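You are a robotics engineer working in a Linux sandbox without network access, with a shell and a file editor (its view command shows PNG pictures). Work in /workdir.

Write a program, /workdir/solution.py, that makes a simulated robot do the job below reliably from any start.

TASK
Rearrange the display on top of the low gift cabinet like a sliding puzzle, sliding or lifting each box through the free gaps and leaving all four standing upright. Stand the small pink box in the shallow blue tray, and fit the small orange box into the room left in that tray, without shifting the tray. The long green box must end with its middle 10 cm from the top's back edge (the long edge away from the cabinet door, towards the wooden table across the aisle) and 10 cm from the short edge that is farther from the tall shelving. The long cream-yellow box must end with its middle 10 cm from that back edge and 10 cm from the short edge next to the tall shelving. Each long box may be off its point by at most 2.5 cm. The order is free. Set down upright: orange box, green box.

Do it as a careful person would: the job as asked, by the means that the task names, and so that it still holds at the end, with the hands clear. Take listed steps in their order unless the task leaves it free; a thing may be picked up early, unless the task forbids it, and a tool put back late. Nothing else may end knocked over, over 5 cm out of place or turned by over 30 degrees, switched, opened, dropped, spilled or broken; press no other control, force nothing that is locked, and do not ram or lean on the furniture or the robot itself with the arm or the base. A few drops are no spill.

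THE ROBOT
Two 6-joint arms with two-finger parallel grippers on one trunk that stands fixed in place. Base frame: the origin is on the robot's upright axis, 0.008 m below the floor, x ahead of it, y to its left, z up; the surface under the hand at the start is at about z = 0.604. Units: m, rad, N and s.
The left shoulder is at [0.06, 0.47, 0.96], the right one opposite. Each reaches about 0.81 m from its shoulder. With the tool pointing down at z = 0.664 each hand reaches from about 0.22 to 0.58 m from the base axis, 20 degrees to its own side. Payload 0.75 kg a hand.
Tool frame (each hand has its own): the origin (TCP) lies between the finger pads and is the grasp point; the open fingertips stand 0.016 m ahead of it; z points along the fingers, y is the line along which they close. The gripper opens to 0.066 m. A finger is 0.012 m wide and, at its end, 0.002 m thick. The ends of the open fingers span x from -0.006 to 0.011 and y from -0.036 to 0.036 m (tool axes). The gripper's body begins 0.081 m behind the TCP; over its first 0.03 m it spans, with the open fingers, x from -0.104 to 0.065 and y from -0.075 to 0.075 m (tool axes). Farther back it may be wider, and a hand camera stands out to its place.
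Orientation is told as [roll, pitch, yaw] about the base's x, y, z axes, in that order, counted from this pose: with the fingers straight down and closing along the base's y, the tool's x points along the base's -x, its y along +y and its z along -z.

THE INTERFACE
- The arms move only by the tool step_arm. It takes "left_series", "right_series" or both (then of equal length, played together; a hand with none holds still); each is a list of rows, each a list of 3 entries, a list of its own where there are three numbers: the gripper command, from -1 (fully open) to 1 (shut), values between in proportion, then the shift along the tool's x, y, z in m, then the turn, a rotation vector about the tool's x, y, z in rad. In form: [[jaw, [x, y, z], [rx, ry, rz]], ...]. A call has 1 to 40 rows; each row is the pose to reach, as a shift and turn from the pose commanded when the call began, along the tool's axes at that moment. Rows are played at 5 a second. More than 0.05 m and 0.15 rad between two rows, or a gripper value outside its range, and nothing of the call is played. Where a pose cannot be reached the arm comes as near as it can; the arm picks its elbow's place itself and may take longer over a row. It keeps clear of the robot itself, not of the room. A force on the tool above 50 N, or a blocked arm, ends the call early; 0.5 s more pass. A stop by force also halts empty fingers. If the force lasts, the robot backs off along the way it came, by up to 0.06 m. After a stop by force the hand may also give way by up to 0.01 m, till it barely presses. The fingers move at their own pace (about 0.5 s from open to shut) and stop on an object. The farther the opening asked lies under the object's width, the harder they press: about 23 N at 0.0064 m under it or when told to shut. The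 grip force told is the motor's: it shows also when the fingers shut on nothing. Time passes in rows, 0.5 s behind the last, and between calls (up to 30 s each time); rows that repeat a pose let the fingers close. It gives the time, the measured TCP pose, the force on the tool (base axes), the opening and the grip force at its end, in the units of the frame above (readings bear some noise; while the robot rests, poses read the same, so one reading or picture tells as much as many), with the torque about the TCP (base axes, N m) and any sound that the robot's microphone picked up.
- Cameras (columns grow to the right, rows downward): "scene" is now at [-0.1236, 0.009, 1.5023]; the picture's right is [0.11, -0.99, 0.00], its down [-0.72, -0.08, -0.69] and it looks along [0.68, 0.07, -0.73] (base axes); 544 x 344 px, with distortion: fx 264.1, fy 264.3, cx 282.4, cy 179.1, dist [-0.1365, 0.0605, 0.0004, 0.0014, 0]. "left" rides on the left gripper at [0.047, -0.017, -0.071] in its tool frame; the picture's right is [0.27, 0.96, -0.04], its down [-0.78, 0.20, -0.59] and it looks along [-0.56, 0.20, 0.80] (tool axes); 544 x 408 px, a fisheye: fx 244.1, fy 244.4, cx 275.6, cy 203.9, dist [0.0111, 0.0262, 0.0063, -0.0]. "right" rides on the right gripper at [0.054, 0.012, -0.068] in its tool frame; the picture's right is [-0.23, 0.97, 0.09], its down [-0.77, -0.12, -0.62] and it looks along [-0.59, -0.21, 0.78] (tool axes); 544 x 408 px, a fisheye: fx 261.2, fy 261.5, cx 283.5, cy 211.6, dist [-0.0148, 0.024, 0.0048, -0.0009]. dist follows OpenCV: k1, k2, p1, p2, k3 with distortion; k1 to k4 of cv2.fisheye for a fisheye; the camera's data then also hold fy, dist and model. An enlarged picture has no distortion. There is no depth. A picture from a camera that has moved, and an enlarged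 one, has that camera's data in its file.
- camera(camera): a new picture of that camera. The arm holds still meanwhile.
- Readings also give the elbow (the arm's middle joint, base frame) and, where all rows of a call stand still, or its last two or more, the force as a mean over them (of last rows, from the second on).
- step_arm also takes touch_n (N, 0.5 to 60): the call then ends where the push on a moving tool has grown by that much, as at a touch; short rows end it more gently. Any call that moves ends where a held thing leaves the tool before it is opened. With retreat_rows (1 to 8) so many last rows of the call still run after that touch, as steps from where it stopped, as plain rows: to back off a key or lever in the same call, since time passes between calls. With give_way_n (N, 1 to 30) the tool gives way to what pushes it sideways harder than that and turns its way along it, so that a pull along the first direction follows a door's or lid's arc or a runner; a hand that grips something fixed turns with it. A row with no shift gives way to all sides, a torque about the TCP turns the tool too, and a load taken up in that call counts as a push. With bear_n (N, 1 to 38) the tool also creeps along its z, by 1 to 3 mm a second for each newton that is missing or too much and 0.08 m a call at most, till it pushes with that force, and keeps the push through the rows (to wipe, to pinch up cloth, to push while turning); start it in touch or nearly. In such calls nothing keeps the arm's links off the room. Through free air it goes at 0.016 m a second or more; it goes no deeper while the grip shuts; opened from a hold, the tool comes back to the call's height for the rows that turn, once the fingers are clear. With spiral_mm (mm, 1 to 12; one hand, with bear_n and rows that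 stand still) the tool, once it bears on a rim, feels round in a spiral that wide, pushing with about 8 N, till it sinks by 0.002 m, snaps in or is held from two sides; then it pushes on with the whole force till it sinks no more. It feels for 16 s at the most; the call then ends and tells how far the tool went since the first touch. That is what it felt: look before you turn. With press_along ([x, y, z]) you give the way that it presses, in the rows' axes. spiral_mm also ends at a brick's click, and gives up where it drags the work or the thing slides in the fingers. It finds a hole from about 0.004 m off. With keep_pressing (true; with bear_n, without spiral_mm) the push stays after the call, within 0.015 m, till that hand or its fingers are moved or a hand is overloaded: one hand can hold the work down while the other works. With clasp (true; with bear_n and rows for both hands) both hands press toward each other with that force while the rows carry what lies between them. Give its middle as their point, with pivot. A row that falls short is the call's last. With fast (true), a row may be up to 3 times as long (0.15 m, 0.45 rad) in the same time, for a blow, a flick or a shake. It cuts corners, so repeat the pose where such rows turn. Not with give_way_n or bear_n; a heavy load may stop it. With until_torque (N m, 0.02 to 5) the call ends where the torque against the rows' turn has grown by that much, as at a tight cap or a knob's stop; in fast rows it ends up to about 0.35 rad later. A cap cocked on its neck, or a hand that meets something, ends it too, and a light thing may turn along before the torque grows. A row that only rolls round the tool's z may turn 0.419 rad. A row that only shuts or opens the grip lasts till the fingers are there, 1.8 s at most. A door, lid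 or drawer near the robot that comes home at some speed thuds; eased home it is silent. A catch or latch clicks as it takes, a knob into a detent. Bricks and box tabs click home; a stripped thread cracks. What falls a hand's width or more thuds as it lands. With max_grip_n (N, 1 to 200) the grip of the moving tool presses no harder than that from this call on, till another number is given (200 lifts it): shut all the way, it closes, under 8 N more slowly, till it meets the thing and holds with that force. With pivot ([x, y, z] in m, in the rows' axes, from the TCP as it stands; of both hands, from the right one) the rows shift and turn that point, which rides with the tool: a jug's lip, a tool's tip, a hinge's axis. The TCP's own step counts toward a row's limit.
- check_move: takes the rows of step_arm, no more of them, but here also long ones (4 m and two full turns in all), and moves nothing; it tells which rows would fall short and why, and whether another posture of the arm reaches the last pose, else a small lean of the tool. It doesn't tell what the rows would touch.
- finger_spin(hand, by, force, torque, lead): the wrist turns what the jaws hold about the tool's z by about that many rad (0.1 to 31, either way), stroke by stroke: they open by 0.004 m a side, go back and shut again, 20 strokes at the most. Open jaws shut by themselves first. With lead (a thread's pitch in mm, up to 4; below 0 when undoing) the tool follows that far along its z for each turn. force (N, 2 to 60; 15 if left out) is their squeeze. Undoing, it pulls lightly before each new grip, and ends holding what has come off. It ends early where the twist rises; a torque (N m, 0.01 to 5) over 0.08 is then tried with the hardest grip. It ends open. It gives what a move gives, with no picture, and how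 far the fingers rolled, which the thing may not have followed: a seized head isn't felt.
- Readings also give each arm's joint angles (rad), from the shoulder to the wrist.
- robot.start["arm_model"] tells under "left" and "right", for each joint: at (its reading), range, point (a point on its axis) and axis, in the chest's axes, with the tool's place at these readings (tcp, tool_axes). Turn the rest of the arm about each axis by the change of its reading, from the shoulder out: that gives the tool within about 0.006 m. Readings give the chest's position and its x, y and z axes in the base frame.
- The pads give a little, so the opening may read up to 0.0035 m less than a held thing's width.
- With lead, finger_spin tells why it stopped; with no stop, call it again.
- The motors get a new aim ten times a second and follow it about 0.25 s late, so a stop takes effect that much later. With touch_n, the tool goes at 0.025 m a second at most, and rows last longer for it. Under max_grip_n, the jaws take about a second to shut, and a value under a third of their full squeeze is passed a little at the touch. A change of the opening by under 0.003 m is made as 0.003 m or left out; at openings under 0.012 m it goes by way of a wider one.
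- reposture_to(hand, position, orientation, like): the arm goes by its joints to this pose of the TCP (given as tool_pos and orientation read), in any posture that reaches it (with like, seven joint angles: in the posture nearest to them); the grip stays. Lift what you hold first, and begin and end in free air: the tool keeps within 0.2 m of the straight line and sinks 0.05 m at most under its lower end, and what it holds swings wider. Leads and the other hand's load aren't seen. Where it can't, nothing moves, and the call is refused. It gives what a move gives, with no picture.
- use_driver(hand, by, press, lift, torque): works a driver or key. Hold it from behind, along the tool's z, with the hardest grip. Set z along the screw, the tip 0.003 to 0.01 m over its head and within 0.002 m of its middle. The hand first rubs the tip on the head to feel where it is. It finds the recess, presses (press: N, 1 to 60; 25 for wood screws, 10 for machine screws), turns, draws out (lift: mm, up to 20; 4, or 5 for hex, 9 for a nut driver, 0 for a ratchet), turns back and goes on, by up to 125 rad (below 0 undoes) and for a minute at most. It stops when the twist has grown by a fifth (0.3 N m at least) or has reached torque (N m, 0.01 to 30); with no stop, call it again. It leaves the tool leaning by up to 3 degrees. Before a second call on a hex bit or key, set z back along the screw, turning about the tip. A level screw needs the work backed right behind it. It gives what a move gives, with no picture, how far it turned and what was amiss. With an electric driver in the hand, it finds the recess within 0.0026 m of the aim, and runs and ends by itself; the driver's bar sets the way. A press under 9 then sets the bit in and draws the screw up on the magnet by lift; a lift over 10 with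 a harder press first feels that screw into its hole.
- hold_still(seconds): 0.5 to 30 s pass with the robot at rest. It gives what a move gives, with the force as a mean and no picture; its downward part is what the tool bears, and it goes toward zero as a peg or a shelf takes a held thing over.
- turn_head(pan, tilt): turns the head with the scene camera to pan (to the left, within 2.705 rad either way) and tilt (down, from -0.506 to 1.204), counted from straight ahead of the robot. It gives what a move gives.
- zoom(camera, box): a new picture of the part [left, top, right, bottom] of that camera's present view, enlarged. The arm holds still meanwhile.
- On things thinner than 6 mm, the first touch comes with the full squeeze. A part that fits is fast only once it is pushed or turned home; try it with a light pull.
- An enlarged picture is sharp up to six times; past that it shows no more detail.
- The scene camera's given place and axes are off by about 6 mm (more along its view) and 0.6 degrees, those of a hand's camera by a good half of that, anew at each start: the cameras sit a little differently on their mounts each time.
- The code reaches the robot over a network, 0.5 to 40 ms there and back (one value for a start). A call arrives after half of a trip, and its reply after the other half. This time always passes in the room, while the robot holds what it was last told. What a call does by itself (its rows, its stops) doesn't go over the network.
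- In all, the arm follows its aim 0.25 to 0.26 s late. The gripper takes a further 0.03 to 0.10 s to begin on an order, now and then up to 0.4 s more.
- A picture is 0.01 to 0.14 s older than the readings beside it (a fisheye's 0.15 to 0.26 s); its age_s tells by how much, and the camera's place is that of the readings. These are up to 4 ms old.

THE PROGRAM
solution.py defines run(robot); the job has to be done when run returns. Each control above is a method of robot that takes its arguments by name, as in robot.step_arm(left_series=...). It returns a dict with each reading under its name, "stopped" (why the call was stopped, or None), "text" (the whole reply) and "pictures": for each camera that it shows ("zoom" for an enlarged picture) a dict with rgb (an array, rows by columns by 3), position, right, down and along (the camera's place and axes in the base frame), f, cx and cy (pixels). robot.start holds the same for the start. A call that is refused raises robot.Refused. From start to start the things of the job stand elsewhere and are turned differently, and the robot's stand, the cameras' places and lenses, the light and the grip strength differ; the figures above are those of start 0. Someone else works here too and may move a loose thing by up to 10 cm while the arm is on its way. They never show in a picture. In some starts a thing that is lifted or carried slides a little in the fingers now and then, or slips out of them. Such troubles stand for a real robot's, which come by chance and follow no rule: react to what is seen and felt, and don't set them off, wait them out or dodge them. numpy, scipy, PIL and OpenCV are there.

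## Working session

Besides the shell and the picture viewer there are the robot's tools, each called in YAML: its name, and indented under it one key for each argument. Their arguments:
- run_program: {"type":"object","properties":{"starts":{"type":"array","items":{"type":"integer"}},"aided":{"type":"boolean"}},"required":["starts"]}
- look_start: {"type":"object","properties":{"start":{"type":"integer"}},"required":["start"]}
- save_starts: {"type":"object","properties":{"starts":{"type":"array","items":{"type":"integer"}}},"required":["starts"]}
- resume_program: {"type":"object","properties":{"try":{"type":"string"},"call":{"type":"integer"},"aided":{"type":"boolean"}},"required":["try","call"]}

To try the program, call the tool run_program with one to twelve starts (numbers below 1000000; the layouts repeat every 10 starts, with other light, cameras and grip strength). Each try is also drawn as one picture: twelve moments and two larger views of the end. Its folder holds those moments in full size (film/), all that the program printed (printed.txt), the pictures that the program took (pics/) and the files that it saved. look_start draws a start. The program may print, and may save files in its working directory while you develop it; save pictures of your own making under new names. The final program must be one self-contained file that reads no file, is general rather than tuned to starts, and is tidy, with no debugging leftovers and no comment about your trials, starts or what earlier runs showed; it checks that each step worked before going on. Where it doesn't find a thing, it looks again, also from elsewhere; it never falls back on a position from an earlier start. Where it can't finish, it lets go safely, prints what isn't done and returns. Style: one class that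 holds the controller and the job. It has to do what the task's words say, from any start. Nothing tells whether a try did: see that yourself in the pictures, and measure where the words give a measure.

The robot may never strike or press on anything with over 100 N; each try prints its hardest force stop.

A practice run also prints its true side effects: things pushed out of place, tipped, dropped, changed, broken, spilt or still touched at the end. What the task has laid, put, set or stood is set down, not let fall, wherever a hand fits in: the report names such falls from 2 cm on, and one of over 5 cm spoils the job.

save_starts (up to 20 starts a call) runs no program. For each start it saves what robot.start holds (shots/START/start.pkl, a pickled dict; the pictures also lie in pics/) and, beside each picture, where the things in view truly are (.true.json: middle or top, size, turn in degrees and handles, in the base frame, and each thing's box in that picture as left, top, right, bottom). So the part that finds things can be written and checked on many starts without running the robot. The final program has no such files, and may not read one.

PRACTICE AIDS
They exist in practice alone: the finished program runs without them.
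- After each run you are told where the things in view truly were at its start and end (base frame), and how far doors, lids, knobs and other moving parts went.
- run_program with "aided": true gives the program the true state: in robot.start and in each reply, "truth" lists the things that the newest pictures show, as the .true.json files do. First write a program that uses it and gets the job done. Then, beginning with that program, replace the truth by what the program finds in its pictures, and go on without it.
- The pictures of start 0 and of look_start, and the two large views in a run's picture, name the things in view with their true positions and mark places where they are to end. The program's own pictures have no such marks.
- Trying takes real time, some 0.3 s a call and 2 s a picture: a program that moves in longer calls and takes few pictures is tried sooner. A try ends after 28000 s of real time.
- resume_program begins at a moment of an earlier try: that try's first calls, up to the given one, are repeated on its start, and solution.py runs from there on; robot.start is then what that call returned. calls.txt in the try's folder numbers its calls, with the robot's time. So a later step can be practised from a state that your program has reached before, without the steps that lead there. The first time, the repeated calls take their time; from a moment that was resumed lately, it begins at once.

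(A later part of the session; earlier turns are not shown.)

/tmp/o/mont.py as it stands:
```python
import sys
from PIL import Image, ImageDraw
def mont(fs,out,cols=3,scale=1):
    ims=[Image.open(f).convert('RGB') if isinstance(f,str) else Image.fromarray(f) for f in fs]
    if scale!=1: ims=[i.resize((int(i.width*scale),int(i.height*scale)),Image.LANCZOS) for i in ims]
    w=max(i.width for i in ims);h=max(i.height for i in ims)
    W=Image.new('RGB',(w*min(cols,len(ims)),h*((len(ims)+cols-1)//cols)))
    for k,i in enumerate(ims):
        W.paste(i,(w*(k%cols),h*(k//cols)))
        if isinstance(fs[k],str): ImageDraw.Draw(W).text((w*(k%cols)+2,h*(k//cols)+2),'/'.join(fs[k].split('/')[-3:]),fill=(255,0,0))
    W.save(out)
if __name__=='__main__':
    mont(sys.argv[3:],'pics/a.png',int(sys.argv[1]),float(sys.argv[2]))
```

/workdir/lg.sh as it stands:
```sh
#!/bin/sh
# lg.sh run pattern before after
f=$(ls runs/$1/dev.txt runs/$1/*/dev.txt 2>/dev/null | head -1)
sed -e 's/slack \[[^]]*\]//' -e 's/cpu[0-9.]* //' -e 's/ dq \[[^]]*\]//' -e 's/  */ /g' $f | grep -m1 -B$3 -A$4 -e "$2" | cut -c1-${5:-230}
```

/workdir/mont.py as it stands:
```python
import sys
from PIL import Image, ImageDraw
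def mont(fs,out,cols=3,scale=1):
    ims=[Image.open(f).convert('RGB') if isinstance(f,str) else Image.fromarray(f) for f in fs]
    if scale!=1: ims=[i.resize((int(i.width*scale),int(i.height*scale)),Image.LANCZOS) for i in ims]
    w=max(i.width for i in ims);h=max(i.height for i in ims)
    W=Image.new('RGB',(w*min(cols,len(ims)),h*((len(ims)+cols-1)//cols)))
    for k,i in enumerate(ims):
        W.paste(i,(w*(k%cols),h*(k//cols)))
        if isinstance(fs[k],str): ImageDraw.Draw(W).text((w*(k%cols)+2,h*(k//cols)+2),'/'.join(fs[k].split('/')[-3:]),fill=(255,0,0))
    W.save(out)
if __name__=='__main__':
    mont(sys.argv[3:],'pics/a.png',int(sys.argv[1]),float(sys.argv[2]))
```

run_program:
  starts: [12,16,22,26,30,31,32,33,35,36,37,39]
  aided: true

```text
start 12: the program ran to its end; ended at 368 s after 186 calls; force stops 0; side effects: none; picture: runs/022_start12/film.png
truly, at the start (base frame, m): jelly mix box middle [0.295, 0.174, 0.643], turned -86.0 degrees; coin dish middle [0.5, 0.107, 0.597], turned 76.0 degrees; pudding mix box middle [0.302, 0.08, 0.643], turned -89.0 degrees; butter biscuits box middle [0.382, 0.018, 0.648], turned -83.0 degrees; gift cabinet top top [0.427, 0.129, 0.59], turned -86.0 degrees; matcha wafers box middle [0.374, 0.314, 0.648], turned -92.0 degrees
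truly, at the end (base frame, m): jelly mix box middle [0.489, 0.066, 0.647], turned 166.0 degrees; coin dish middle [0.5, 0.107, 0.597], turned 76.0 degrees; pudding mix box middle [0.511, 0.147, 0.647], turned -13.0 degrees; butter biscuits box middle [0.493, -0.056, 0.648], turned -161.0 degrees; gift cabinet top top [0.427, 0.129, 0.59], turned -86.0 degrees; matcha wafers box middle [0.468, 0.322, 0.648], turned -86.0 degrees
truly, parts that move: gift cabinet door turns from 0 (shut) to 105 (open) degrees: 0 at the start, 0 to 0 on the way, 0 at the end
Trouble: something isn't where it was
END real 1047 looks 42

start 16: the program ran to its end; ended at 211 s after 140 calls; force stops 0; side effects: none; picture: runs/022_start16/film.png
truly, at the start (base frame, m): jelly mix box middle [0.538, -0.484, 0.713], turned -29.0 degrees; coin dish middle [0.43, -0.337, 0.661], turned -123.0 degrees; pudding mix box middle [0.632, -0.369, 0.713], turned 29.0 degrees; butter biscuits box middle [0.645, -0.245, 0.718], turned 54.0 degrees; gift cabinet top top [0.478, -0.356, 0.654], turned 51.0 degrees; matcha wafers box middle [0.418, -0.567, 0.718], turned 68.0 degrees
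truly, at the end (base frame, m): jelly mix box middle [0.405, -0.377, 0.717], turned -33.0 degrees; coin dish middle [0.431, -0.336, 0.661], turned -123.0 degrees; pudding mix box middle [0.456, -0.296, 0.717], turned -33.0 degrees; butter biscuits box middle [0.563, -0.141, 0.718], turned 51.0 degrees; gift cabinet top top [0.478, -0.356, 0.654], turned 51.0 degrees; matcha wafers box middle [0.285, -0.482, 0.718], turned 51.0 degrees
truly, parts that move: gift cabinet door turns from 0 (shut) to 105 (open) degrees: 0 at the start, 0 to 0 on the way, 0 at the end
END real 586 looks 30

start 22: the program ran to its end; ended at 219 s after 133 calls; force stops 0; side effects: none; picture: runs/022_start22/film.png
truly, at the start (base frame, m): jelly mix box middle [0.295, 0.174, 0.643], turned -86.0 degrees; coin dish middle [0.5, 0.107, 0.597], turned 76.0 degrees; pudding mix box middle [0.302, 0.08, 0.643], turned -89.0 degrees; butter biscuits box middle [0.382, 0.018, 0.648], turned -83.0 degrees; gift cabinet top top [0.427, 0.129, 0.59], turned -86.0 degrees; matcha wafers box middle [0.374, 0.314, 0.648], turned -92.0 degrees
truly, at the end (base frame, m): jelly mix box middle [0.511, 0.147, 0.647], turned -14.0 degrees; coin dish middle [0.5, 0.107, 0.597], turned 76.0 degrees; pudding mix box middle [0.493, 0.076, 0.647], turned -13.0 degrees; butter biscuits box middle [0.492, -0.055, 0.648], turned -161.0 degrees; gift cabinet top top [0.427, 0.129, 0.59], turned -86.0 degrees; matcha wafers box middle [0.469, 0.321, 0.648], turned -86.0 degrees
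truly, parts that move: gift cabinet door turns from 0 (shut) to 105 (open) degrees: 0 at the start, 0 to 0 on the way, 0 at the end
END real 609 looks 30

start 26: the program ran to its end; ended at 227 s after 146 calls; force stops 0; side effects: none; picture: runs/022_start26/film.png
truly, at the start (base frame, m): jelly mix box middle [0.538, -0.484, 0.713], turned -29.0 degrees; coin dish middle [0.43, -0.337, 0.661], turned -123.0 degrees; pudding mix box middle [0.632, -0.369, 0.713], turned 29.0 degrees; butter biscuits box middle [0.645, -0.245, 0.718], turned 54.0 degrees; gift cabinet top top [0.478, -0.356, 0.654], turned 51.0 degrees; matcha wafers box middle [0.418, -0.567, 0.718], turned 68.0 degrees
truly, at the end (base frame, m): jelly mix box middle [0.404, -0.377, 0.717], turned -33.0 degrees; coin dish middle [0.43, -0.337, 0.661], turned -123.0 degrees; pudding mix box middle [0.455, -0.297, 0.717], turned -33.0 degrees; butter biscuits box middle [0.562, -0.14, 0.718], turned 51.0 degrees; gift cabinet top top [0.478, -0.356, 0.654], turned 51.0 degrees; matcha wafers box middle [0.285, -0.483, 0.718], turned 51.0 degrees
truly, parts that move: gift cabinet door turns from 0 (shut) to 105 (open) degrees: 0 at the start, 0 to 0 on the way, 0 at the end
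END real 646 looks 30

start 30: the program ran to its end; ended at 214 s after 136 calls; force stops 0; side effects: none; picture: runs/022_start30/film.png
truly, at the start (base frame, m): jelly mix box middle [0.332, 0.121, 0.657], turned -93.0 degrees; coin dish middle [0.464, 0.086, 0.611], turned -179.0 degrees; pudding mix box middle [0.334, 0.014, 0.657], turned -83.0 degrees; butter biscuits box middle [0.348, -0.137, 0.662], turned -72.0 degrees; gift cabinet top top [0.43, 0.094, 0.604], turned -89.0 degrees; matcha wafers box middle [0.31, 0.278, 0.662], turned -89.0 degrees
truly, at the end (base frame, m): jelly mix box middle [0.503, 0.086, 0.661], turned -89.0 degrees; coin dish middle [0.464, 0.086, 0.611], turned -179.0 degrees; pudding mix box middle [0.423, 0.084, 0.661], turned -89.0 degrees; butter biscuits box middle [0.487, -0.093, 0.662], turned -88.0 degrees; gift cabinet top top [0.43, 0.094, 0.604], turned -89.0 degrees; matcha wafers box middle [0.481, 0.284, 0.662], turned -89.0 degrees
truly, parts that move: gift cabinet door turns from 0 (shut) to 105 (open) degrees: 0 at the start, 0 to 0 on the way, 0 at the end
END real 594 looks 32

start 31: the program ran to its end; ended at 206 s after 133 calls; force stops 0; side effects: none; picture: runs/022_start31/film.png
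truly, at the start (base frame, m): jelly mix box middle [0.328, 0.144, 0.629], turned -21.0 degrees; coin dish middle [0.51, 0.101, 0.584], turned 94.0 degrees; pudding mix box middle [0.326, 0.048, 0.629], turned -11.0 degrees; butter biscuits box middle [0.378, -0.093, 0.634], turned -84.0 degrees; gift cabinet top top [0.433, 0.094, 0.578], turned -92.0 degrees; matcha wafers box middle [0.381, 0.278, 0.634], turned -103.0 degrees
truly, at the end (base frame, m): jelly mix box middle [0.508, 0.143, 0.633], turned 4.0 degrees; coin dish middle [0.511, 0.1, 0.584], turned 94.0 degrees; pudding mix box middle [0.516, 0.07, 0.633], turned 4.0 degrees; butter biscuits box middle [0.478, -0.088, 0.634], turned -92.0 degrees; gift cabinet top top [0.433, 0.094, 0.578], turned -92.0 degrees; matcha wafers box middle [0.489, 0.272, 0.634], turned -92.0 degrees
truly, parts that move: gift cabinet door turns from 0 (shut) to 105 (open) degrees: 0 at the start, 0 to 0 on the way, 0 at the end
END real 574 looks 31

start 32: the program ran to its end; ended at 243 s after 156 calls; force stops 0; side effects: none; picture: runs/022_start32/film.png
truly, at the start (base frame, m): jelly mix box middle [0.295, 0.174, 0.643], turned -86.0 degrees; coin dish middle [0.5, 0.107, 0.597], turned 76.0 degrees; pudding mix box middle [0.302, 0.08, 0.643], turned -89.0 degrees; butter biscuits box middle [0.382, 0.018, 0.648], turned -83.0 degrees; gift cabinet top top [0.427, 0.129, 0.59], turned -86.0 degrees; matcha wafers box middle [0.374, 0.314, 0.648], turned -92.0 degrees
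truly, at the end (base frame, m): jelly mix box middle [0.511, 0.147, 0.647], turned -14.0 degrees; coin dish middle [0.501, 0.106, 0.597], turned 76.0 degrees; pudding mix box middle [0.49, 0.061, 0.647], turned -13.0 degrees; butter biscuits box middle [0.492, -0.055, 0.648], turned -161.0 degrees; gift cabinet top top [0.427, 0.129, 0.59], turned -86.0 degrees; matcha wafers box middle [0.469, 0.322, 0.648], turned -86.0 degrees
truly, parts that move: gift cabinet door turns from 0 (shut) to 105 (open) degrees: 0 at the start, 0 to 0 on the way, 0 at the end
Trouble: step_arm stopped: stopped in row 15 (right hand): the held thing left the tool; the commanded pose is now the measured one
END real 687 looks 34

start 33: the program ran to its end; ended at 207 s after 138 calls; force stops 0; side effects: none; picture: runs/022_start33/film.png
truly, at the start (base frame, m): jelly mix box middle [0.393, -0.013, 0.629], turned -89.0 degrees; coin dish middle [0.511, -0.061, 0.584], turned 165.0 degrees; pudding mix box middle [0.346, -0.124, 0.629], turned 56.0 degrees; butter biscuits box middle [0.44, -0.254, 0.634], turned -91.0 degrees; gift cabinet top top [0.472, -0.033, 0.578], turned -90.0 degrees; matcha wafers box middle [0.409, 0.185, 0.634], turned -84.0 degrees
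truly, at the end (base frame, m): jelly mix box middle [0.468, -0.048, 0.633], turned -105.0 degrees; coin dish middle [0.511, -0.06, 0.584], turned 165.0 degrees; pudding mix box middle [0.54, -0.069, 0.633], turned 75.0 degrees; butter biscuits box middle [0.524, -0.218, 0.634], turned -90.0 degrees; gift cabinet top top [0.472, -0.033, 0.578], turned -90.0 degrees; matcha wafers box middle [0.521, 0.147, 0.634], turned -90.0 degrees
truly, parts that move: gift cabinet door turns from 0 (shut) to 105 (open) degrees: 0 at the start, 0 to 0 on the way, 0 at the end
END real 579 looks 31

start 35: the program ran to its end; ended at 221 s after 135 calls; force stops 0; side effects: none; picture: runs/022_start35/film.png
truly, at the start (base frame, m): jelly mix box middle [0.304, 0.114, 0.647], turned 105.0 degrees; coin dish middle [0.508, 0.089, 0.602], turned -165.0 degrees; pudding mix box middle [0.325, -0.068, 0.647], turned -124.0 degrees; butter biscuits box middle [0.42, -0.149, 0.652], turned -85.0 degrees; gift cabinet top top [0.422, 0.067, 0.595], turned -86.0 degrees; matcha wafers box middle [0.355, 0.203, 0.652], turned -72.0 degrees
truly, at the end (base frame, m): jelly mix box middle [0.466, 0.076, 0.651], turned 105.0 degrees; coin dish middle [0.508, 0.089, 0.602], turned -165.0 degrees; pudding mix box middle [0.539, 0.097, 0.651], turned -74.0 degrees; butter biscuits box middle [0.487, -0.112, 0.652], turned -85.0 degrees; gift cabinet top top [0.422, 0.067, 0.595], turned -86.0 degrees; matcha wafers box middle [0.46, 0.254, 0.652], turned -86.0 degrees
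truly, parts that move: gift cabinet door turns from 0 (shut) to 105 (open) degrees: 0 at the start, 0 to 0 on the way, 0 at the end
END real 633 looks 31

start 36: the program ran to its end; ended at 45 s after 32 calls; force stops 0; side effects: none; picture: runs/022_start36/film.png
truly, at the start (base frame, m): jelly mix box middle [0.538, -0.484, 0.713], turned -29.0 degrees; coin dish middle [0.43, -0.337, 0.661], turned -123.0 degrees; pudding mix box middle [0.632, -0.369, 0.713], turned 29.0 degrees; butter biscuits box middle [0.645, -0.245, 0.718], turned 54.0 degrees; gift cabinet top top [0.478, -0.356, 0.654], turned 51.0 degrees; matcha wafers box middle [0.418, -0.567, 0.718], turned 68.0 degrees
truly, at the end (base frame, m): jelly mix box middle [0.538, -0.484, 0.713], turned -29.0 degrees; coin dish middle [0.43, -0.337, 0.661], turned -123.0 degrees; pudding mix box middle [0.632, -0.369, 0.713], turned 29.0 degrees; butter biscuits box middle [0.645, -0.245, 0.718], turned 54.0 degrees; gift cabinet top top [0.478, -0.356, 0.654], turned 51.0 degrees; matcha wafers box middle [0.418, -0.567, 0.718], turned 68.0 degrees
Not found: the cream box.
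Not done: the pink box doesn't stand in its place.
Not done: the orange box doesn't stand in its place.
Not done: the green box doesn't stand in its place.
Not done: the cream box doesn't stand in its place.
END real 108 looks 4

start 37: the program ran to its end; ended at 379 s after 271 calls; force stops 0; side effects: pudding box is still touched; picture: runs/022_start37/film.png
truly, at the start (base frame, m): jelly mix box middle [0.376, 0.211, 0.654], turned -102.0 degrees; coin dish middle [0.57, 0.153, 0.607], turned -79.0 degrees; pudding mix box middle [0.373, 0.108, 0.654], turned -74.0 degrees; butter biscuits box middle [0.472, -0.048, 0.659], turned -86.0 degrees; gift cabinet top top [0.472, 0.12, 0.6], turned -87.0 degrees; matcha wafers box middle [0.446, 0.35, 0.659], turned -87.0 degrees
truly, at the end (base frame, m): jelly mix box middle [0.376, 0.211, 0.654], turned -102.0 degrees; coin dish middle [0.57, 0.153, 0.607], turned -79.0 degrees; pudding mix box middle [0.462, 0.146, 0.665], turned -35.0 degrees; butter biscuits box middle [0.535, -0.068, 0.659], turned -117.0 degrees; gift cabinet top top [0.472, 0.12, 0.6], turned -87.0 degrees; matcha wafers box middle [0.517, 0.314, 0.659], turned -133.0 degrees; tea bags box middle [0.436, 0.163, 0.366], turned -70.0 degrees; tea bags box middle [0.445, -0.015, 0.366], turned -85.0 degrees; tea bags box middle [0.426, 0.314, 0.366], turned -109.0 degrees; gift cabinet door middle [0.306, 0.111, 0.303], turned to 0.0 degrees (shut 0.0, open 105.0)
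truly, parts that move: gift cabinet door turns from 0 (shut) to 105 (open) degrees: 0 at the start, 0 to 0 on the way, 0 at the end
Trouble: the orange box finds no ground
Trouble: the orange box finds no ground
Trouble: the orange box finds no ground
Trouble: the orange box finds no ground
Trouble: the orange box finds no ground
Trouble: the orange box finds no ground
Trouble: the orange box finds no ground
Trouble: the orange box finds no ground
Trouble: the orange box finds no ground
Trouble: the orange box finds no ground
Trouble: the orange box finds no ground
Trouble: the orange box finds no ground
The hand may not be clear: the orange box finds no ground
Not done: the pink box doesn't stand in its place.
Not done: the orange box doesn't stand in its place.
END real 1134 looks 44

start 39: the program ran to its end; ended at 218 s after 136 calls; force stops 0; side effects: none; picture: runs/022_start39/film.png
truly, at the start (base frame, m): jelly mix box middle [0.328, 0.136, 0.623], turned -168.0 degrees; coin dish middle [0.471, 0.126, 0.578], turned 4.0 degrees; pudding mix box middle [0.327, 0.066, 0.623], turned 177.0 degrees; butter biscuits box middle [0.444, -0.059, 0.628], turned -84.0 degrees; gift cabinet top top [0.427, 0.095, 0.572], turned -85.0 degrees; matcha wafers box middle [0.289, 0.291, 0.628], turned -83.0 degrees
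truly, at the end (base frame, m): jelly mix box middle [0.509, 0.127, 0.627], turned -86.0 degrees; coin dish middle [0.473, 0.123, 0.578], turned 4.0 degrees; pudding mix box middle [0.432, 0.122, 0.627], turned 93.0 degrees; butter biscuits box middle [0.489, -0.079, 0.628], turned -85.0 degrees; gift cabinet top top [0.427, 0.095, 0.572], turned -85.0 degrees; matcha wafers box middle [0.458, 0.278, 0.628], turned -85.0 degrees
truly, parts that move: gift cabinet door turns from 0 (shut) to 105 (open) degrees: 0 at the start, 0 to 0 on the way, 0 at the end
END real 599 looks 30
```

```bash
cd /workdir && cat vl.py; ./lg.sh 022_start36 END 60 0; echo; ./lg.sh 022_start37 "finds no ground" 45 12
```

```text
"""vl.py run look... : overlay of the stored belief on that look's pictures"""
from dev import *
def views_of(l):
    vs=[]
    for n,key,p in l['pics']:
        c='scene' if key=='zoom' else key; v=make_view(c,p,l['palettes'][c])
        if c!='scene': v.arm=l['arm']; v.joints=joint_angles(v.arm,v.pose@inverse(v.arm.mount))
        vs.append(v)
    return vs
def load(r): return pickle.load(open(glob.glob(f'runs/{r}/log.pkl')[0],'rb'))
if __name__=='__main__':
    ims=[]; maps='-m' in sys.argv; L=None
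    for a in sys.argv[1:]:
        if a[0]=='-': continue
        if 'start' in a: L=load(a); continue
        l=L['looks'][int(a)]; vs=views_of(l)
        if '-r' in sys.argv: b,ed,mv=track(l['before'],vs); print(a,mv,[(n,'%d %.2f'%support(ed,n)) for n in BODIES])
        else: b,ed=fit(l['after'],vs,(1,),l['after'].found)
        for v in vs:
            ims.append(draw(v,ed,1 if maps or len(sys.argv)>5 else 1.4))
            if maps: ims.append(show(v))
    mont(ims,'pics/a.png',4 if len(ims)>4 else 2,0.85 if len(ims)>8 else 1)
clutter 3.14 0.003
clutter 0 0.105
 look0 #21 t17 cab 82/85 tra 100/52 pin 100/44 ora 60/45 gre 68/74 cre 0/0 MOVED [] MISSING ['cream'] ERR cream [-479.4 -267.4 0. ] tilt 0
 look1 #24 t19 cab 81/85 tra 100/53 pin 100/45 ora 67/46 gre 68/74 cre 0/0 MOVED [] MISSING ['cream'] ERR cream [-478.7 -267.9 0. ] tilt 0
 drive #25 l 10 err [ 0. -0.4 -0.2] F [-5.7, 9.8, -1.6]
 look2 #27 t23 cab 81/136 tra 100/80 pin 100/52 ora 64/54 gre 70/92 cre 0/4 hand 80/117 MOVED [] MISSING ['cream'] ERR cream [-477.5 -277.2 0. ] tilt 0
 drive #28 l 10 err [-1.8 1. 1.2] F [1.7, -3.4, -4.6]
 drive #29 r 29 err [ 0.3 -1.1 -0.6] F [-10.5, -3.8, -0.4]
 look3 #31 t35 cab 78/157 tra 100/98 pin 97/73 ora 62/87 gre 62/135 cre 0/43 hand 65/310 MOVED [] MISSING ['cream'] ERR cream [-479.7 -277.9 0. ] tilt 0
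 drive #32 r 29 err [0.7 0.8 0.6] F [1.7, -5.4, -2.8]
Not found: the cream box.
Not done: the pink box doesn't stand in its place.
Not done: the orange box doesn't stand in its place.
Not done: the green box doesn't stand in its place.
Not done: the cream box doesn't stand in its place.
END real 108 looks 4

 jaws #52 63.4 -> 66.0, 0.0 N
 drive #53 r 6 err [0.1 0.1 0.8] F [-10.4, -7.7, 6.0]
 look9 #55 t86 cab 96/126 tra 100/72 pin 79/48 ora 78/93 gre 94/59 cre 83/192 hand 84/241 
 drive #56 r 5 err [-0. -0. 0.3] F [-15.2, -10.3, 7.9]
 look10 #58 t89 cab 97/118 tra 100/66 pin 78/47 ora 94/71 gre 93/59 cre 84/144 hand 91/163 
 jaws #59 0.0 -> 47.9, 7.0 N
 drive #60 r 3 err [ 0.7 -0.4 2. ] F [19.7, 14.8, -15.4]
 look11 #62 t96 cab 95/108 tra 100/71 pin 78/47 ora 88/71 gre 96/59 cre 85/134 hand 86/147 HELD [-0.1 -0.3] depth 19.2 lean 29.5 side 0.1 twist 0.1 gap -0.5 
STEP cream right held lean 29 grasp [-0.1 -0.3 98. ] goal [533.5 -68.3 601.2] 63 vias 0 cost 0.45
 drive #63 r 9 err [-1.7 -0.4 -1.4] F [-17.0, -11.8, 4.8]
 look12 #65 t101 cab 98/101 tra 100/56 pin 83/61 ora 92/93 gre 95/65 cre 83/138 hand 88/175 HELD [-0.2 -0.8] depth 19.1 lean 29.3 side -0.0 twist 0.1 gap -0.5 
STEP cream right held lean 29 grasp [-0.2 -0.8 97.9] goal [534.7 -67.2 601.2] 63 vias 0 cost 0.26
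 drive #66 r 3 err [-1.4 -0.1 -1.3] F [-16.0, -11.3, 5.7]
 look13 #68 t104 cab 95/106 tra 100/57 pin 82/58 ora 96/85 gre 94/59 cre 83/137 hand 90/162 HELD [-0.2 -0.7] depth 19.0 lean 29.4 side 0.0 twist 0.1 gap -0.5 
 drive #69 r 1 err [-0.8 -0.1 -0.4] F [-3.3, -1.5, 3.2]
 drive #70 r 1 DOWN err [-0. 1. 2.5] F [-15.1, -10.4, 7.6]
 jaws #71 60.4 -> 60.0, 0.1 N
 drive #72 r 10 err [3.3 0.3 6. ] F [1.1, -0.2, -9.1]
 look14 #74 t111 cab 94/135 tra 100/95 pin 86/88 ora 75/100 gre 97/85 cre 79/167 hand 81/318 
STEP orange left free lean -10 grasp [ 0. 0. 88.8] goal [559.3 198.7 605.1] 191 vias 2 cost 1.44
 drive #76 r 39 err [ 0.5 1.1 -0.4] F [7.2, 11.3, 4.7]
 drive #77 l 21 err [-0.1 0.7 -0.7] F [-8.3, 11.3, 4.4]
 look15 #79 t128 cab 97/115 tra 98/81 pin 73/80 ora 94/117 gre 92/95 cre 85/121 hand 89/288 
STEP orange left free lean -10 grasp [ 0. 0. 88.9] goal [559.4 199. 605. ] 191 vias 2 cost 1.10
 jaws #80 58.6 -> 58.2, 0.0 N
 drive #81 l 6 err [-1.5 1.4 -1.4] F [0.6, 1.0, 5.3]
 drive #82 l 1 err [ 0.5 -1.3 1.2] F [-2.4, 2.1, 0.5]
 look16 #84 t134 cab 95/96 tra 100/86 pin 72/90 ora 91/143 gre 93/65 cre 81/124 hand 86/321 
 drive #85 l 5 err [-0.7 0.2 -1. ] F [-8.2, 9.0, 8.3]
 look17 #87 t138 cab 98/88 tra 100/45 pin 39/89 ora 84/171 gre 91/34 cre 85/84 hand 73/238 
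 jaws #88 0.0 -> 37.6, 5.8 N
 drive #89 l 3 err [ 0.4 -0.6 1.6] F [10.4, -10.8, -12.6]
 look18 #91 t145 cab 96/82 tra 100/79 pin 72/94 ora 89/156 gre 96/54 cre 80/95 hand 84/281 HELD [-1.1 0.6] depth 18.9 lean -9.3 side 0.1 twist 0.4 gap -6.7 
STEP orange left held lean -9 grasp [-1.1 0.6 88.2] goal [559.7 199.2 605.3] 191 vias 2 cost 0.97
 drive #92 l 23 err [-1.4 1.3 -0.9] F [-16.2, 8.7, 4.3]
 look19 #94 t152 cab 94/99 tra 99/117 pin 91/47 ora 40/157 gre 56/137 cre 92/93 hand 54/321 HELD [-1.6 0.2] depth 1.2 lean -8.9 side -0.1 twist 0.4 gap -6.7 ERR orange [ 0. 0. -16.4] tilt 1
STEP orange left held lean -9 grasp [ -1.6 0.2 106. ] goal [559.8 198.9 605.2] 191 vias 0 cost 0.39
 drive #95 l 2 err [ 0.5 0.1 -0.3] F [-12.1, 8.3, 4.0]
 look20 #97 t155 cab 93/100 tra 97/117 pin 95/47 ora 38/147 gre 58/134 cre 90/91 hand 54/309 HELD [-1.1 -0.5] depth -4.3 lean -10.5 side -0.3 twist 0.4 gap -6.7 ERR orange [ -0.6 0.4 -22.1] tilt 1
 drive #98 l 1 err [-0.9 -0.8 1.4] F [10.7, -5.4, -11.0]
 drive #99 l 1 DOWN err [-0.8 0.3 -0.1] F [-16.9, 9.7, 5.9]
 drive #100 l 1 DOWN err [-0.8 0. 0.8] F [-12.8, 6.8, 5.3]
 drive #101 l 1 DOWN err [-0.7 0. 0.4] F [-15.9, 10.3, 5.0]
 drive #102 l 1 DOWN err [-0.5 -0.2 0.1] F [-16.4, 10.4, 5.5]
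 drive #103 l 1 DOWN err [-0.9 -0.1 -0.2] F [-15.1, 9.0, 6.4]
Trouble: the orange box finds no ground
 drive #104 l 4 DOWN err [ 1. -0.7 1.2] F [17.1, -11.1, -11.3]
 look21 #107 t169 cab 90/98 tra 100/109 pin 95/47 ora 37/146 gre 56/156 cre 91/95 hand 54/317 HELD [-1.2 -0.8] depth -4.2 lean -10.1 side -0.5 twist 0.3 gap -6.7 ERR orange [ 0. -0. -21.7] tilt 1
STEP orange left held lean -10 grasp [ -1.2 -0.8 111.4] goal [560.1 198.9 605. ] 191 vias 0 cost 0.39
 drive #108 l 3 err [-1.5 1.7 -0.6] F [-16.8, 9.0, 4.3]
 drive #109 l 1 err [ 1.1 -0.7 1.9] F [-9.9, 5.8, -1.1]
 look22 #111 t173 cab 90/98 tra 100/114 pin 95/47 ora 42/143 gre 55/138 cre 90/92 hand 54/301 HELD [-1.4 -0.8] depth -4.4 lean -10.5 side -0.5 twist 0.3 gap -6.7 ERR orange [ 0. 0.1 -21.6] tilt 1
 drive #112 l 1 err [-2.1 0.2 -1.1] F [3.5, -1.3, 3.6]
 drive #113 l 1 err [-2.5 1. -2.8] F [10.9, -7.1, -9.4]
 drive #114 l 1 err [ 1.4 -1. 2.1] F [2.3, -1.6, -6.0]
 drive #115 l 1 DOWN err [-1. -0. -2.5] F [4.5, -3.3, 2.8]
 drive #116 l 1 DOWN err [ 0.5 -0.5 -2. ] F [-19.0, 10.8, 5.2]
 drive #117 l 1 DOWN err [ 1. -0.1 0.5] F [11.6, -6.2, -10.8]
```

```bash
cd /workdir && export OMP_NUM_THREADS=1 && cat dev.py | head -80; python3 vl.py 022_start37 18 19 -m
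```

```text
import glob,pickle,sys,time
for _f in sorted(glob.glob('src/[a-y]_*.py')): exec(compile(open(_f).read(),_f,'exec'))
from mont import mont
np.set_printoptions(precision=1,suppress=True,linewidth=220)
col={'cabinet':(150,110,60),'pink':(255,0,200),'tray':(0,100,255),'orange':(255,60,0),'cream':(255,255,0),'green':(0,180,0),'room':(200,200,200)}
NAME={'gift':'cabinet','jelly':'pink','coin':'tray','pudding':'orange','butter':'cream','matcha':'green'}
def show(v): return np.clip(sum(v.maps[n][...,None]*np.array(c) for n,c in col.items()),0,255).astype(np.uint8)
def tru(T): return {NAME[t['name'].split()[0]]:t for t in T if t['name'].split()[0] in NAME and 'door' not in t['name']}
def draw(v,edges,k=1.5):
    im=cv2.resize(v.rgb.astype(np.uint8),None,fx=k,fy=k,interpolation=cv2.INTER_CUBIC)
    for e in edges:
        if e.view is v:
            for p,t,o,c in zip(e.pixels,e.trust,e.open,e.crease):
                if o: cv2.circle(im,tuple(int(x) for x in ((p+.5)*k*16-8)),16,((0,255,255) if c else (0,0,0)) if t>.5 else (255,0,0),-1,cv2.LINE_AA,4)
    return im
def err(b,T,n):
    t=T[n]; f=foot(b,n); c=t['top'] if n=='cabinet' else np.array(t['centre'])-(0,0,t['size'][2]/2)
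    return np.r_[(f[:3,3]-c)*1e3,wrap(np.degrees(heading(f))-t['yaw'],180)]
def true_belief(T):
    b=first_belief(); s=T['cabinet']['size'][0]/.56
    entry(b,'scale')[:]=s-1; entry(b,'floor')[:]=T['cabinet']['top'][2]-FLOOR-.61*s
    for n,t in T.items(): entry(b,n)[:]=(*t.get('centre',t.get('top'))[:2],0,np.radians(t['yaw']),0,0)
    b.found=list(BODIES); return b
```

View /workdir/pics/a.png

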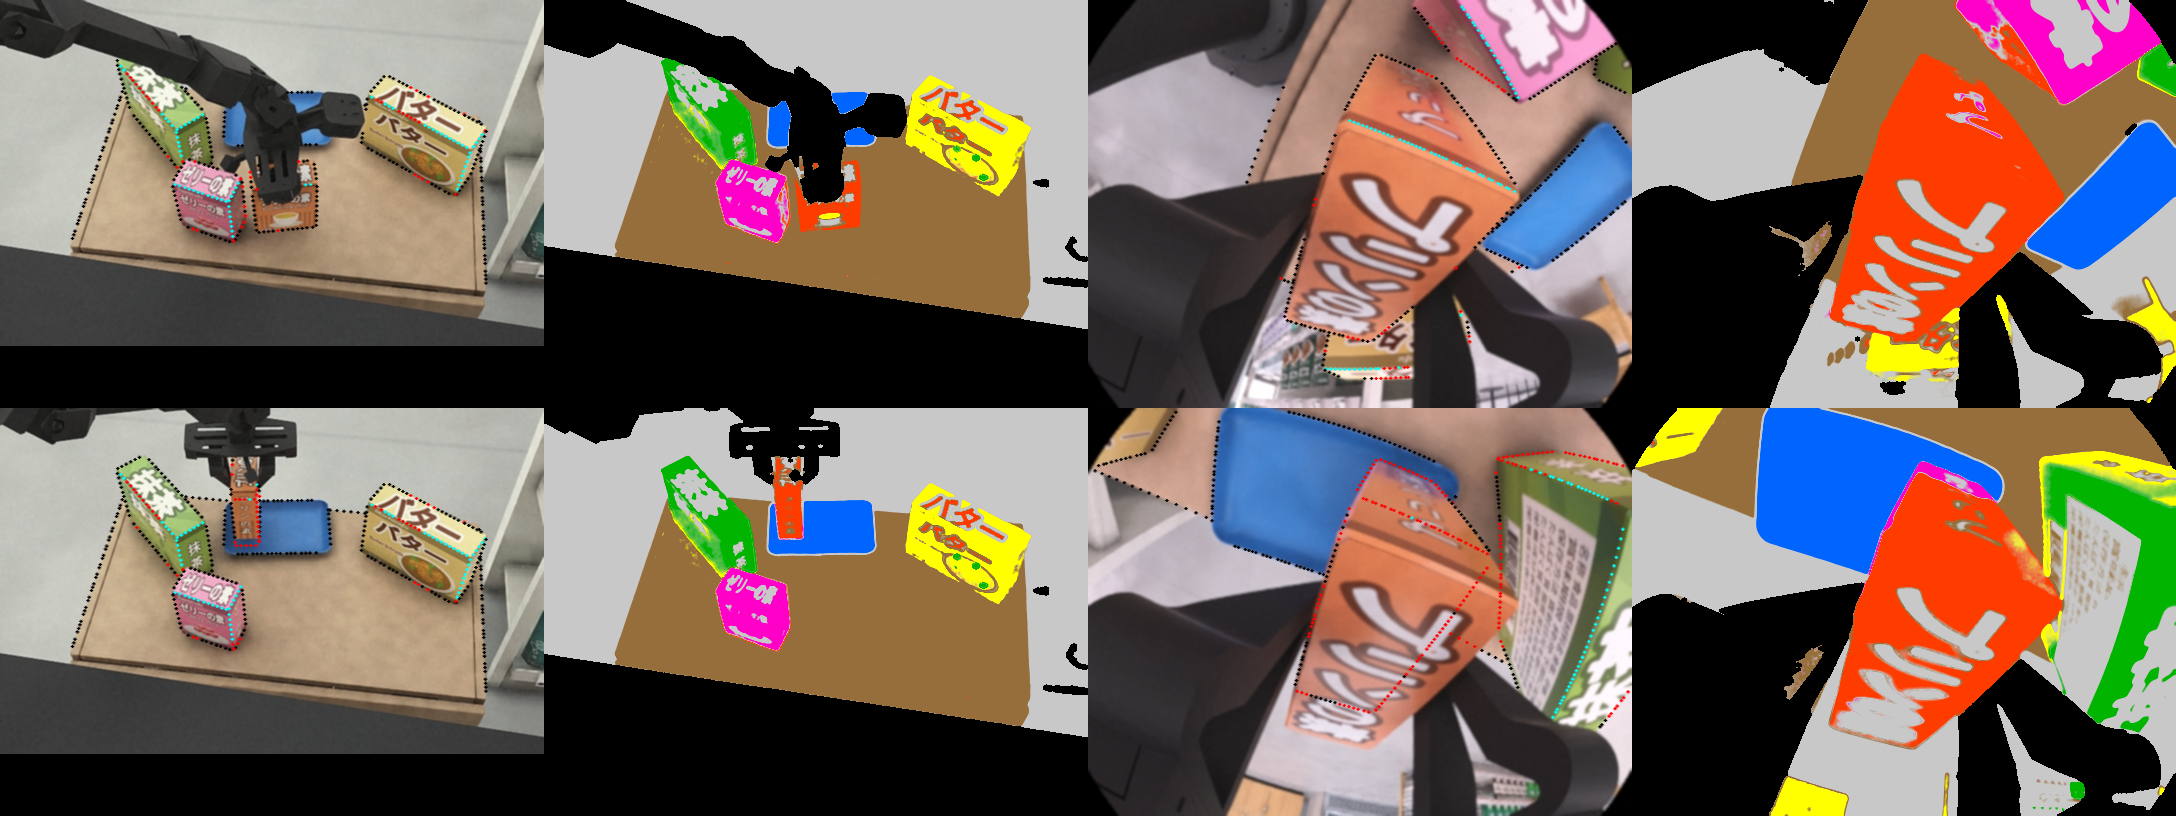

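```bash
cd /workdir && export OMP_NUM_THREADS=1 && python3 vl.py 022_start36 2 3 -m
```

```text
(no output)
```

View /workdir/pics/a.png

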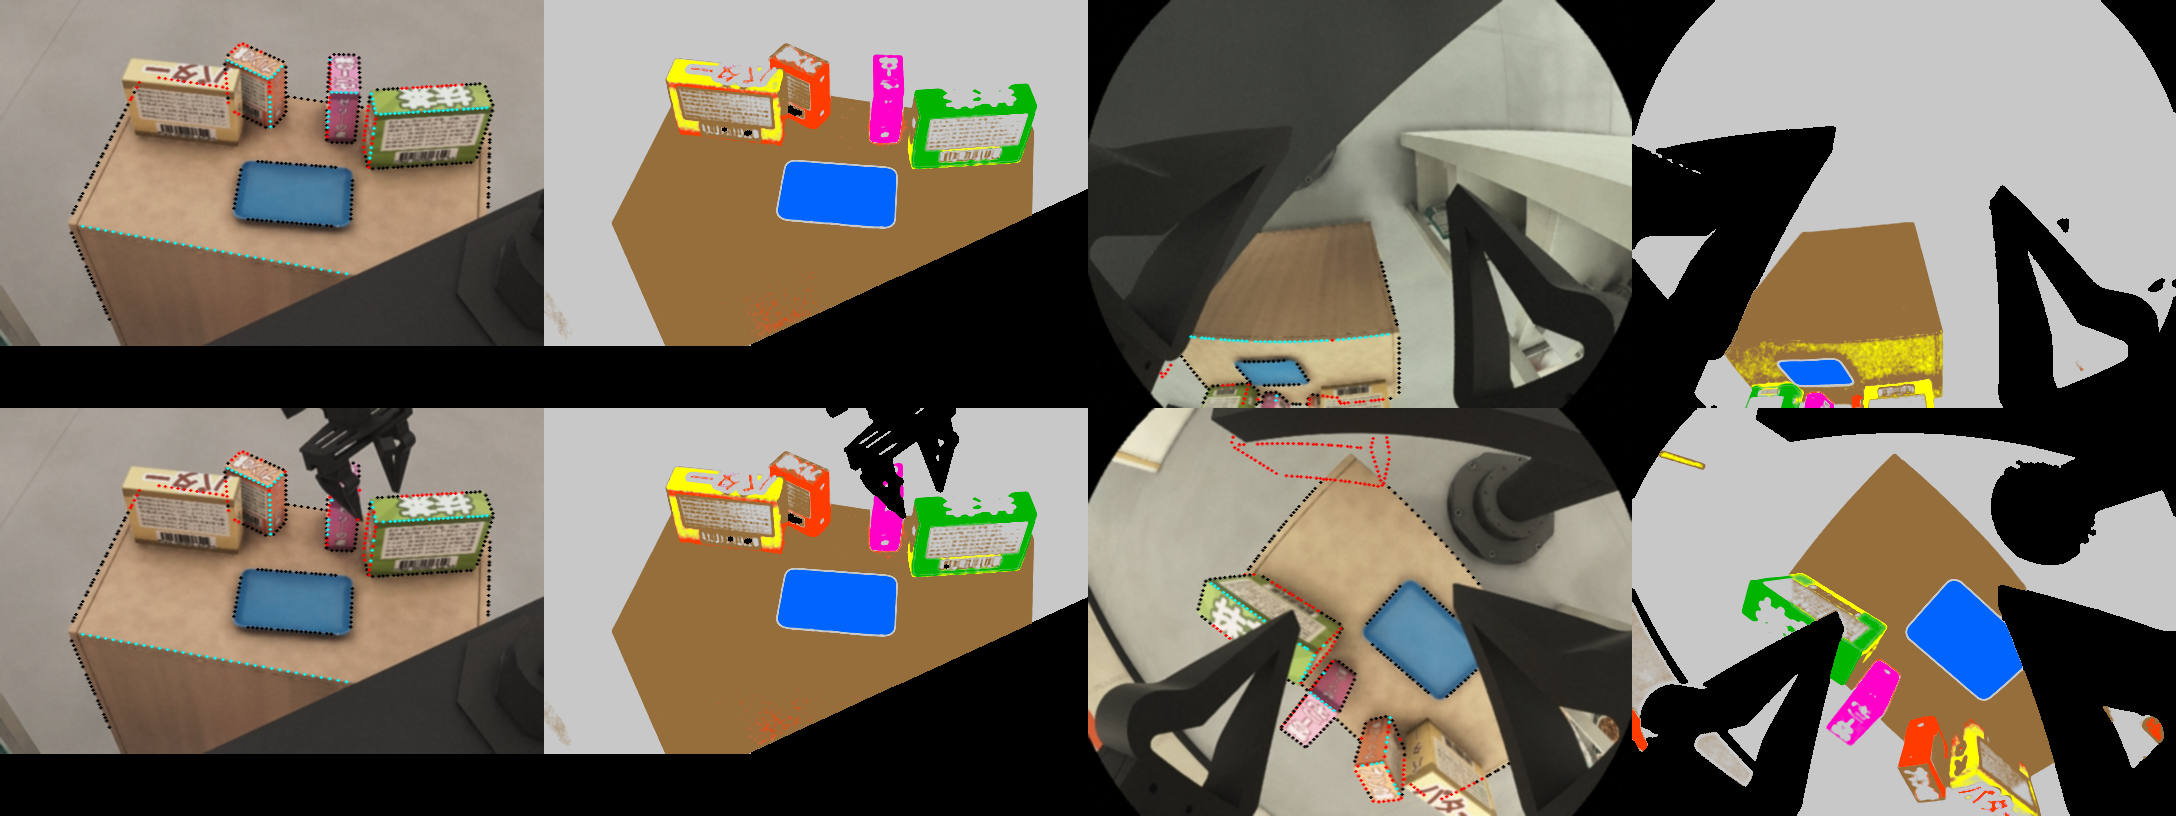

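```bash
cd /workdir && ./lg.sh 022_start12 "isn't where" 14 16; echo; grep -c STEP runs/022_start12/dev.txt; grep "STEP.*free" runs/022_start12/dev.txt | cut -c1-140; cat t9.py t10.py
```

```text
clutter 3.14 0.024
clutter 0 0.345
 look0 #21 t16 cab 96/98 tra 97/40 pin 81/32 ora 50/32 gre 95/72 cre 71/59 MOVED [('orange', 44)] MISSING [] ERR orange [42.8 2.4 0. ] tilt 0
STEP green left free lean 0 grasp [ 0. 0. 97.6] goal [464.3 318.2 593.2] 94 vias 0 cost 0.52
 drive #22 l 27 err [-1.5 1. -1.2] F [-2.2, 0.0, 5.8]
 look1 #24 t51 cab 97/145 tra 97/40 pin 78/46 ora 50/32 gre 89/164 cre 71/60 hand 87/165 ERR orange [42.8 2.7 -0.1] tilt 0
STEP green left free lean 0 grasp [ 0. 0. 97.8] goal [466.7 318.9 591.7] 94 vias 0 cost 0.13
 jaws #25 63.0 -> 63.1, 0.1 N
 drive #26 l 6 err [-1.9 1.9 1.9] F [-7.3, 3.9, 7.0]
 drive #27 l 1 err [-0.5 0.2 -0.2] F [-7.2, 4.5, 7.0]
 look2 #29 t85 cab 97/123 tra 97/40 pin 74/50 ora 50/32 gre 87/177 cre 73/60 hand 83/176 ERR orange [43.1 2.8 -0.1] tilt 0
 drive #30 l 5 err [ 0.6 -0.2 -0.4] F [-5.9, 2.4, 7.9]
 look3 #32 t90 cab 97/112 tra 97/40 pin 87/47 ora 75/33 gre 83/153 cre 75/64 hand 82/136 MOVED [('orange', 43)] MISSING [] 
Trouble: something isn't where it was
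 drive #33 l 11 DOWN err [ 0.9 -0.8 -0.3] F [-0.2, 1.2, -10.2]
 look4 #36 t95 cab 97/147 tra 97/45 pin 71/49 ora 78/33 gre 86/161 cre 73/64 hand 84/166 
STEP pink left free lean 20 grasp [ 0. 0. 88.2] goal [490.1 65.2 595.8] -14 vias 2 cost 1.75
 drive #37 l 30 err [ 0.2 -0.1 0.2] F [-7.1, 11.9, 2.5]
 look5 #39 t106 cab 98/180 tra 96/26 pin 79/89 ora 69/76 gre 79/135 cre 71/131 hand 77/361 
STEP pink left free lean 20 grasp [ 0. 0. 88.3] goal [488.4 68.6 595.5] -14 vias 2 cost 1.43
 jaws #40 57.6 -> 57.0, 0.0 N
 drive #41 l 6 err [-0.7 1.5 1.3] F [1.4, -2.8, 5.1]
 drive #42 l 1 err [-0.4 0.1 -0.6] F [-6.4, 10.3, 5.5]
 look6 #44 t114 cab 98/164 tra 100/34 pin 77/107 ora 57/84 gre 76/146 cre 63/90 hand 73/354 
 drive #45 l 5 err [-0.2 0.5 -1. ] F [-5.2, 8.8, 8.8]
 look7 #47 t118 cab 96/118 tra 100/34 pin 96/137 ora 60/41 gre 80/135 cre 75/58 hand 84/272 
 jaws #48 0.0 -> 38.4, 5.1 N
 drive #49 l 3 err [ 1.3 -2.1 -0.8] F [6.1, -10.2, -12.5]
 look8 #51 t126 cab 98/131 tra 100/40 pin 85/118 ora 57/73 gre 87/133 cre 62/62 hand 79/293 HELD [-1.1 0.3] depth 19.5 lean 20.0 side -0.0 twist -0.2 gap -5.4 
STEP pink left held lean 20 grasp [-1.1 0.3 87.2] goal [488.5 68.2 595.5] -14 vias 2 cost 1.13

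23
STEP green  left free lean 0 grasp [ 0.   0.  97.6] goal [464.3 318.2 593.2] 94 vias 0 cost 0.52
STEP green  left free lean 0 grasp [ 0.   0.  97.8] goal [466.7 318.9 591.7] 94 vias 0 cost 0.13
STEP pink  left free lean 20 grasp [ 0.   0.  88.2] goal [490.1  65.2 595.8] -14 vias 2 cost 1.75
STEP pink  left free lean 20 grasp [ 0.   0.  88.3] goal [488.4  68.6 595.5] -14 vias 2 cost 1.43
STEP green  left free lean 0 grasp [ 0.   0.  98.4] goal [466.6 324.2 591.5] 94 vias 0 cost 0.52
STEP green  left free lean 0 grasp [ 0.   0.  98.4] goal [466.6 324.2 591.4] 94 vias 0 cost 0.20
STEP cream  right free lean -20 grasp [ 0.   0.  98.2] goal [493.2 -51.8 590.1] 19 vias 2 cost 1.83
STEP cream  right free lean -20 grasp [ 0.   0.  98.2] goal [492.1 -52.9 590.8] 19 vias 2 cost 1.47
STEP orange  left free lean 0 grasp [ 0.  0. 88.] goal [509.  150.9 594.6] 166 vias 2 cost 1.47
STEP orange  left free lean 0 grasp [ 0.   0.  88.1] goal [508.8 150.7 594.5] 166 vias 2 cost 1.14
STEP cream  right free lean 20 grasp [ 0.   0.  98.5] goal [492.6 -54.  590.4] 19 vias 0 cost 1.28
STEP cream  right free lean 20 grasp [ 0.   0.  98.5] goal [493.  -53.9 590.3] 19 vias 0 cost 1.05
from vl import *
np.set_printoptions(precision=2)
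for r in sys.argv[1:]:
    if r[0]=='-': continue
    L=load(r); S=[];C=[];t=time.time()
    for k,l in enumerate(L['looks']):
        vs=views_of(l)
        if '-t' in sys.argv:
            l["before"].dropped=getattr(l["before"],"dropped",None); b,ms=track(l["before"],vs); mv=[(n,round(1e3*displacement(l["before"],b,n))) for n in THINGS if not is_held(b,n) and displacement(l["before"],b,n)>.012]
            if mv or ms: print(r,k,mv,ms)
        else: b=l['after']
        ed=fit(b,vs,(2,1),BODIES)[1]
        S.append([support(ed,n)[1] for n in BODIES]); C.append([(x+8)/(a+8) for a,x in [cover(b,vs,n) for n in THINGS]])
    print(r,'%.1fs'%((time.time()-t)/len(S)),'support',np.mean(S,0),np.min(S,0),'cover',np.mean(C,0),np.min(C,0),np.argmin(C,0))
from vl import *
import copy
R=np.random.default_rng(int(sys.argv[1])); ok=0; N=0
for r in sys.argv[2:]:
    L=load(r)
    for k,l in enumerate(L['looks']):
        hov=k and k+1<len(L["looks"]) and l["arm"] and not l["before"].held and not L["looks"][k-1]["before"].held
        if not hov: continue
        vs=views_of(l); b=copy.deepcopy(l['before']); n=min(BOXES,key=lambda n: apart(foot(b,n),l["arm"].command)[0]); d=R.uniform(.01,.1); a=R.uniform(0,7)
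        entry(b,n)[[0,1,3]]+=(d*np.cos(a),d*np.sin(a),R.normal()*.2)
        b.dropped=None; mv=0; b,ms=track(b,vs); E={m:1e3*np.abs(carry(solid(b,m),RING).mean(0)-carry(solid(l['after'],m),RING).mean(0)).max() for m in THINGS}
        q=vs[-1].joints if len(vs)>1 else None
        te=0 if q is None else 1e3*apart(sighted_tool(b,l['arm'],q),sighted_tool(l['after'],l['arm'],q))[0]
        N+=1
        if max(E.values())>3 or ms or te>2: print(r,k,n,'%d'%(d*1e3),mv,ms,{m:round(e) for m,e in E.items() if e>3},'tool %.1f'%te,'area %d'%cover(l['after'],vs,n)[0],np.array(cover(b,vs,n)),flush=True)
        else: ok+=1
print(ok,N)
```

```bash
cd /workdir && export OMP_NUM_THREADS=1 && python3 vl.py 022_start12 0 3 -m; ls runs | tr '\n' ' '; du -sh runs; df -h . | tail -1
```

```text
002_start6 003_start0 004_start3 004_start4 004_start6 005_start0 005_start1 005_start2 005_start3 005_start4 005_start5 005_start6 005_start7 005_start8 005_start9 006_start0 009_start3 010_start0 011_start0 012_start0 012_start3 012_start4 012_start7 013_start10 013_start11 013_start12 013_start13 013_start14 013_start15 013_start16 013_start17 013_start18 013_start19 014_start12 014_start14 014_start15 014_start16 014_start20 014_start21 014_start22 014_start23 014_start25 014_start27 014_start28 014_start29 015_start12 015_start14 015_start15 015_start16 015_start20 015_start21 015_start22 015_start24 015_start25 015_start27 015_start28 015_start29 016_start12 017_start16 018_start16 019_start16 020_start16 021_start16 022_start12 022_start16 022_start22 022_start26 022_start30 022_start31 022_start32 022_start33 022_start35 022_start36 022_start37 022_start39 3.8G	runs
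/dev/vda        252G  5.3G   76G   7% /
```

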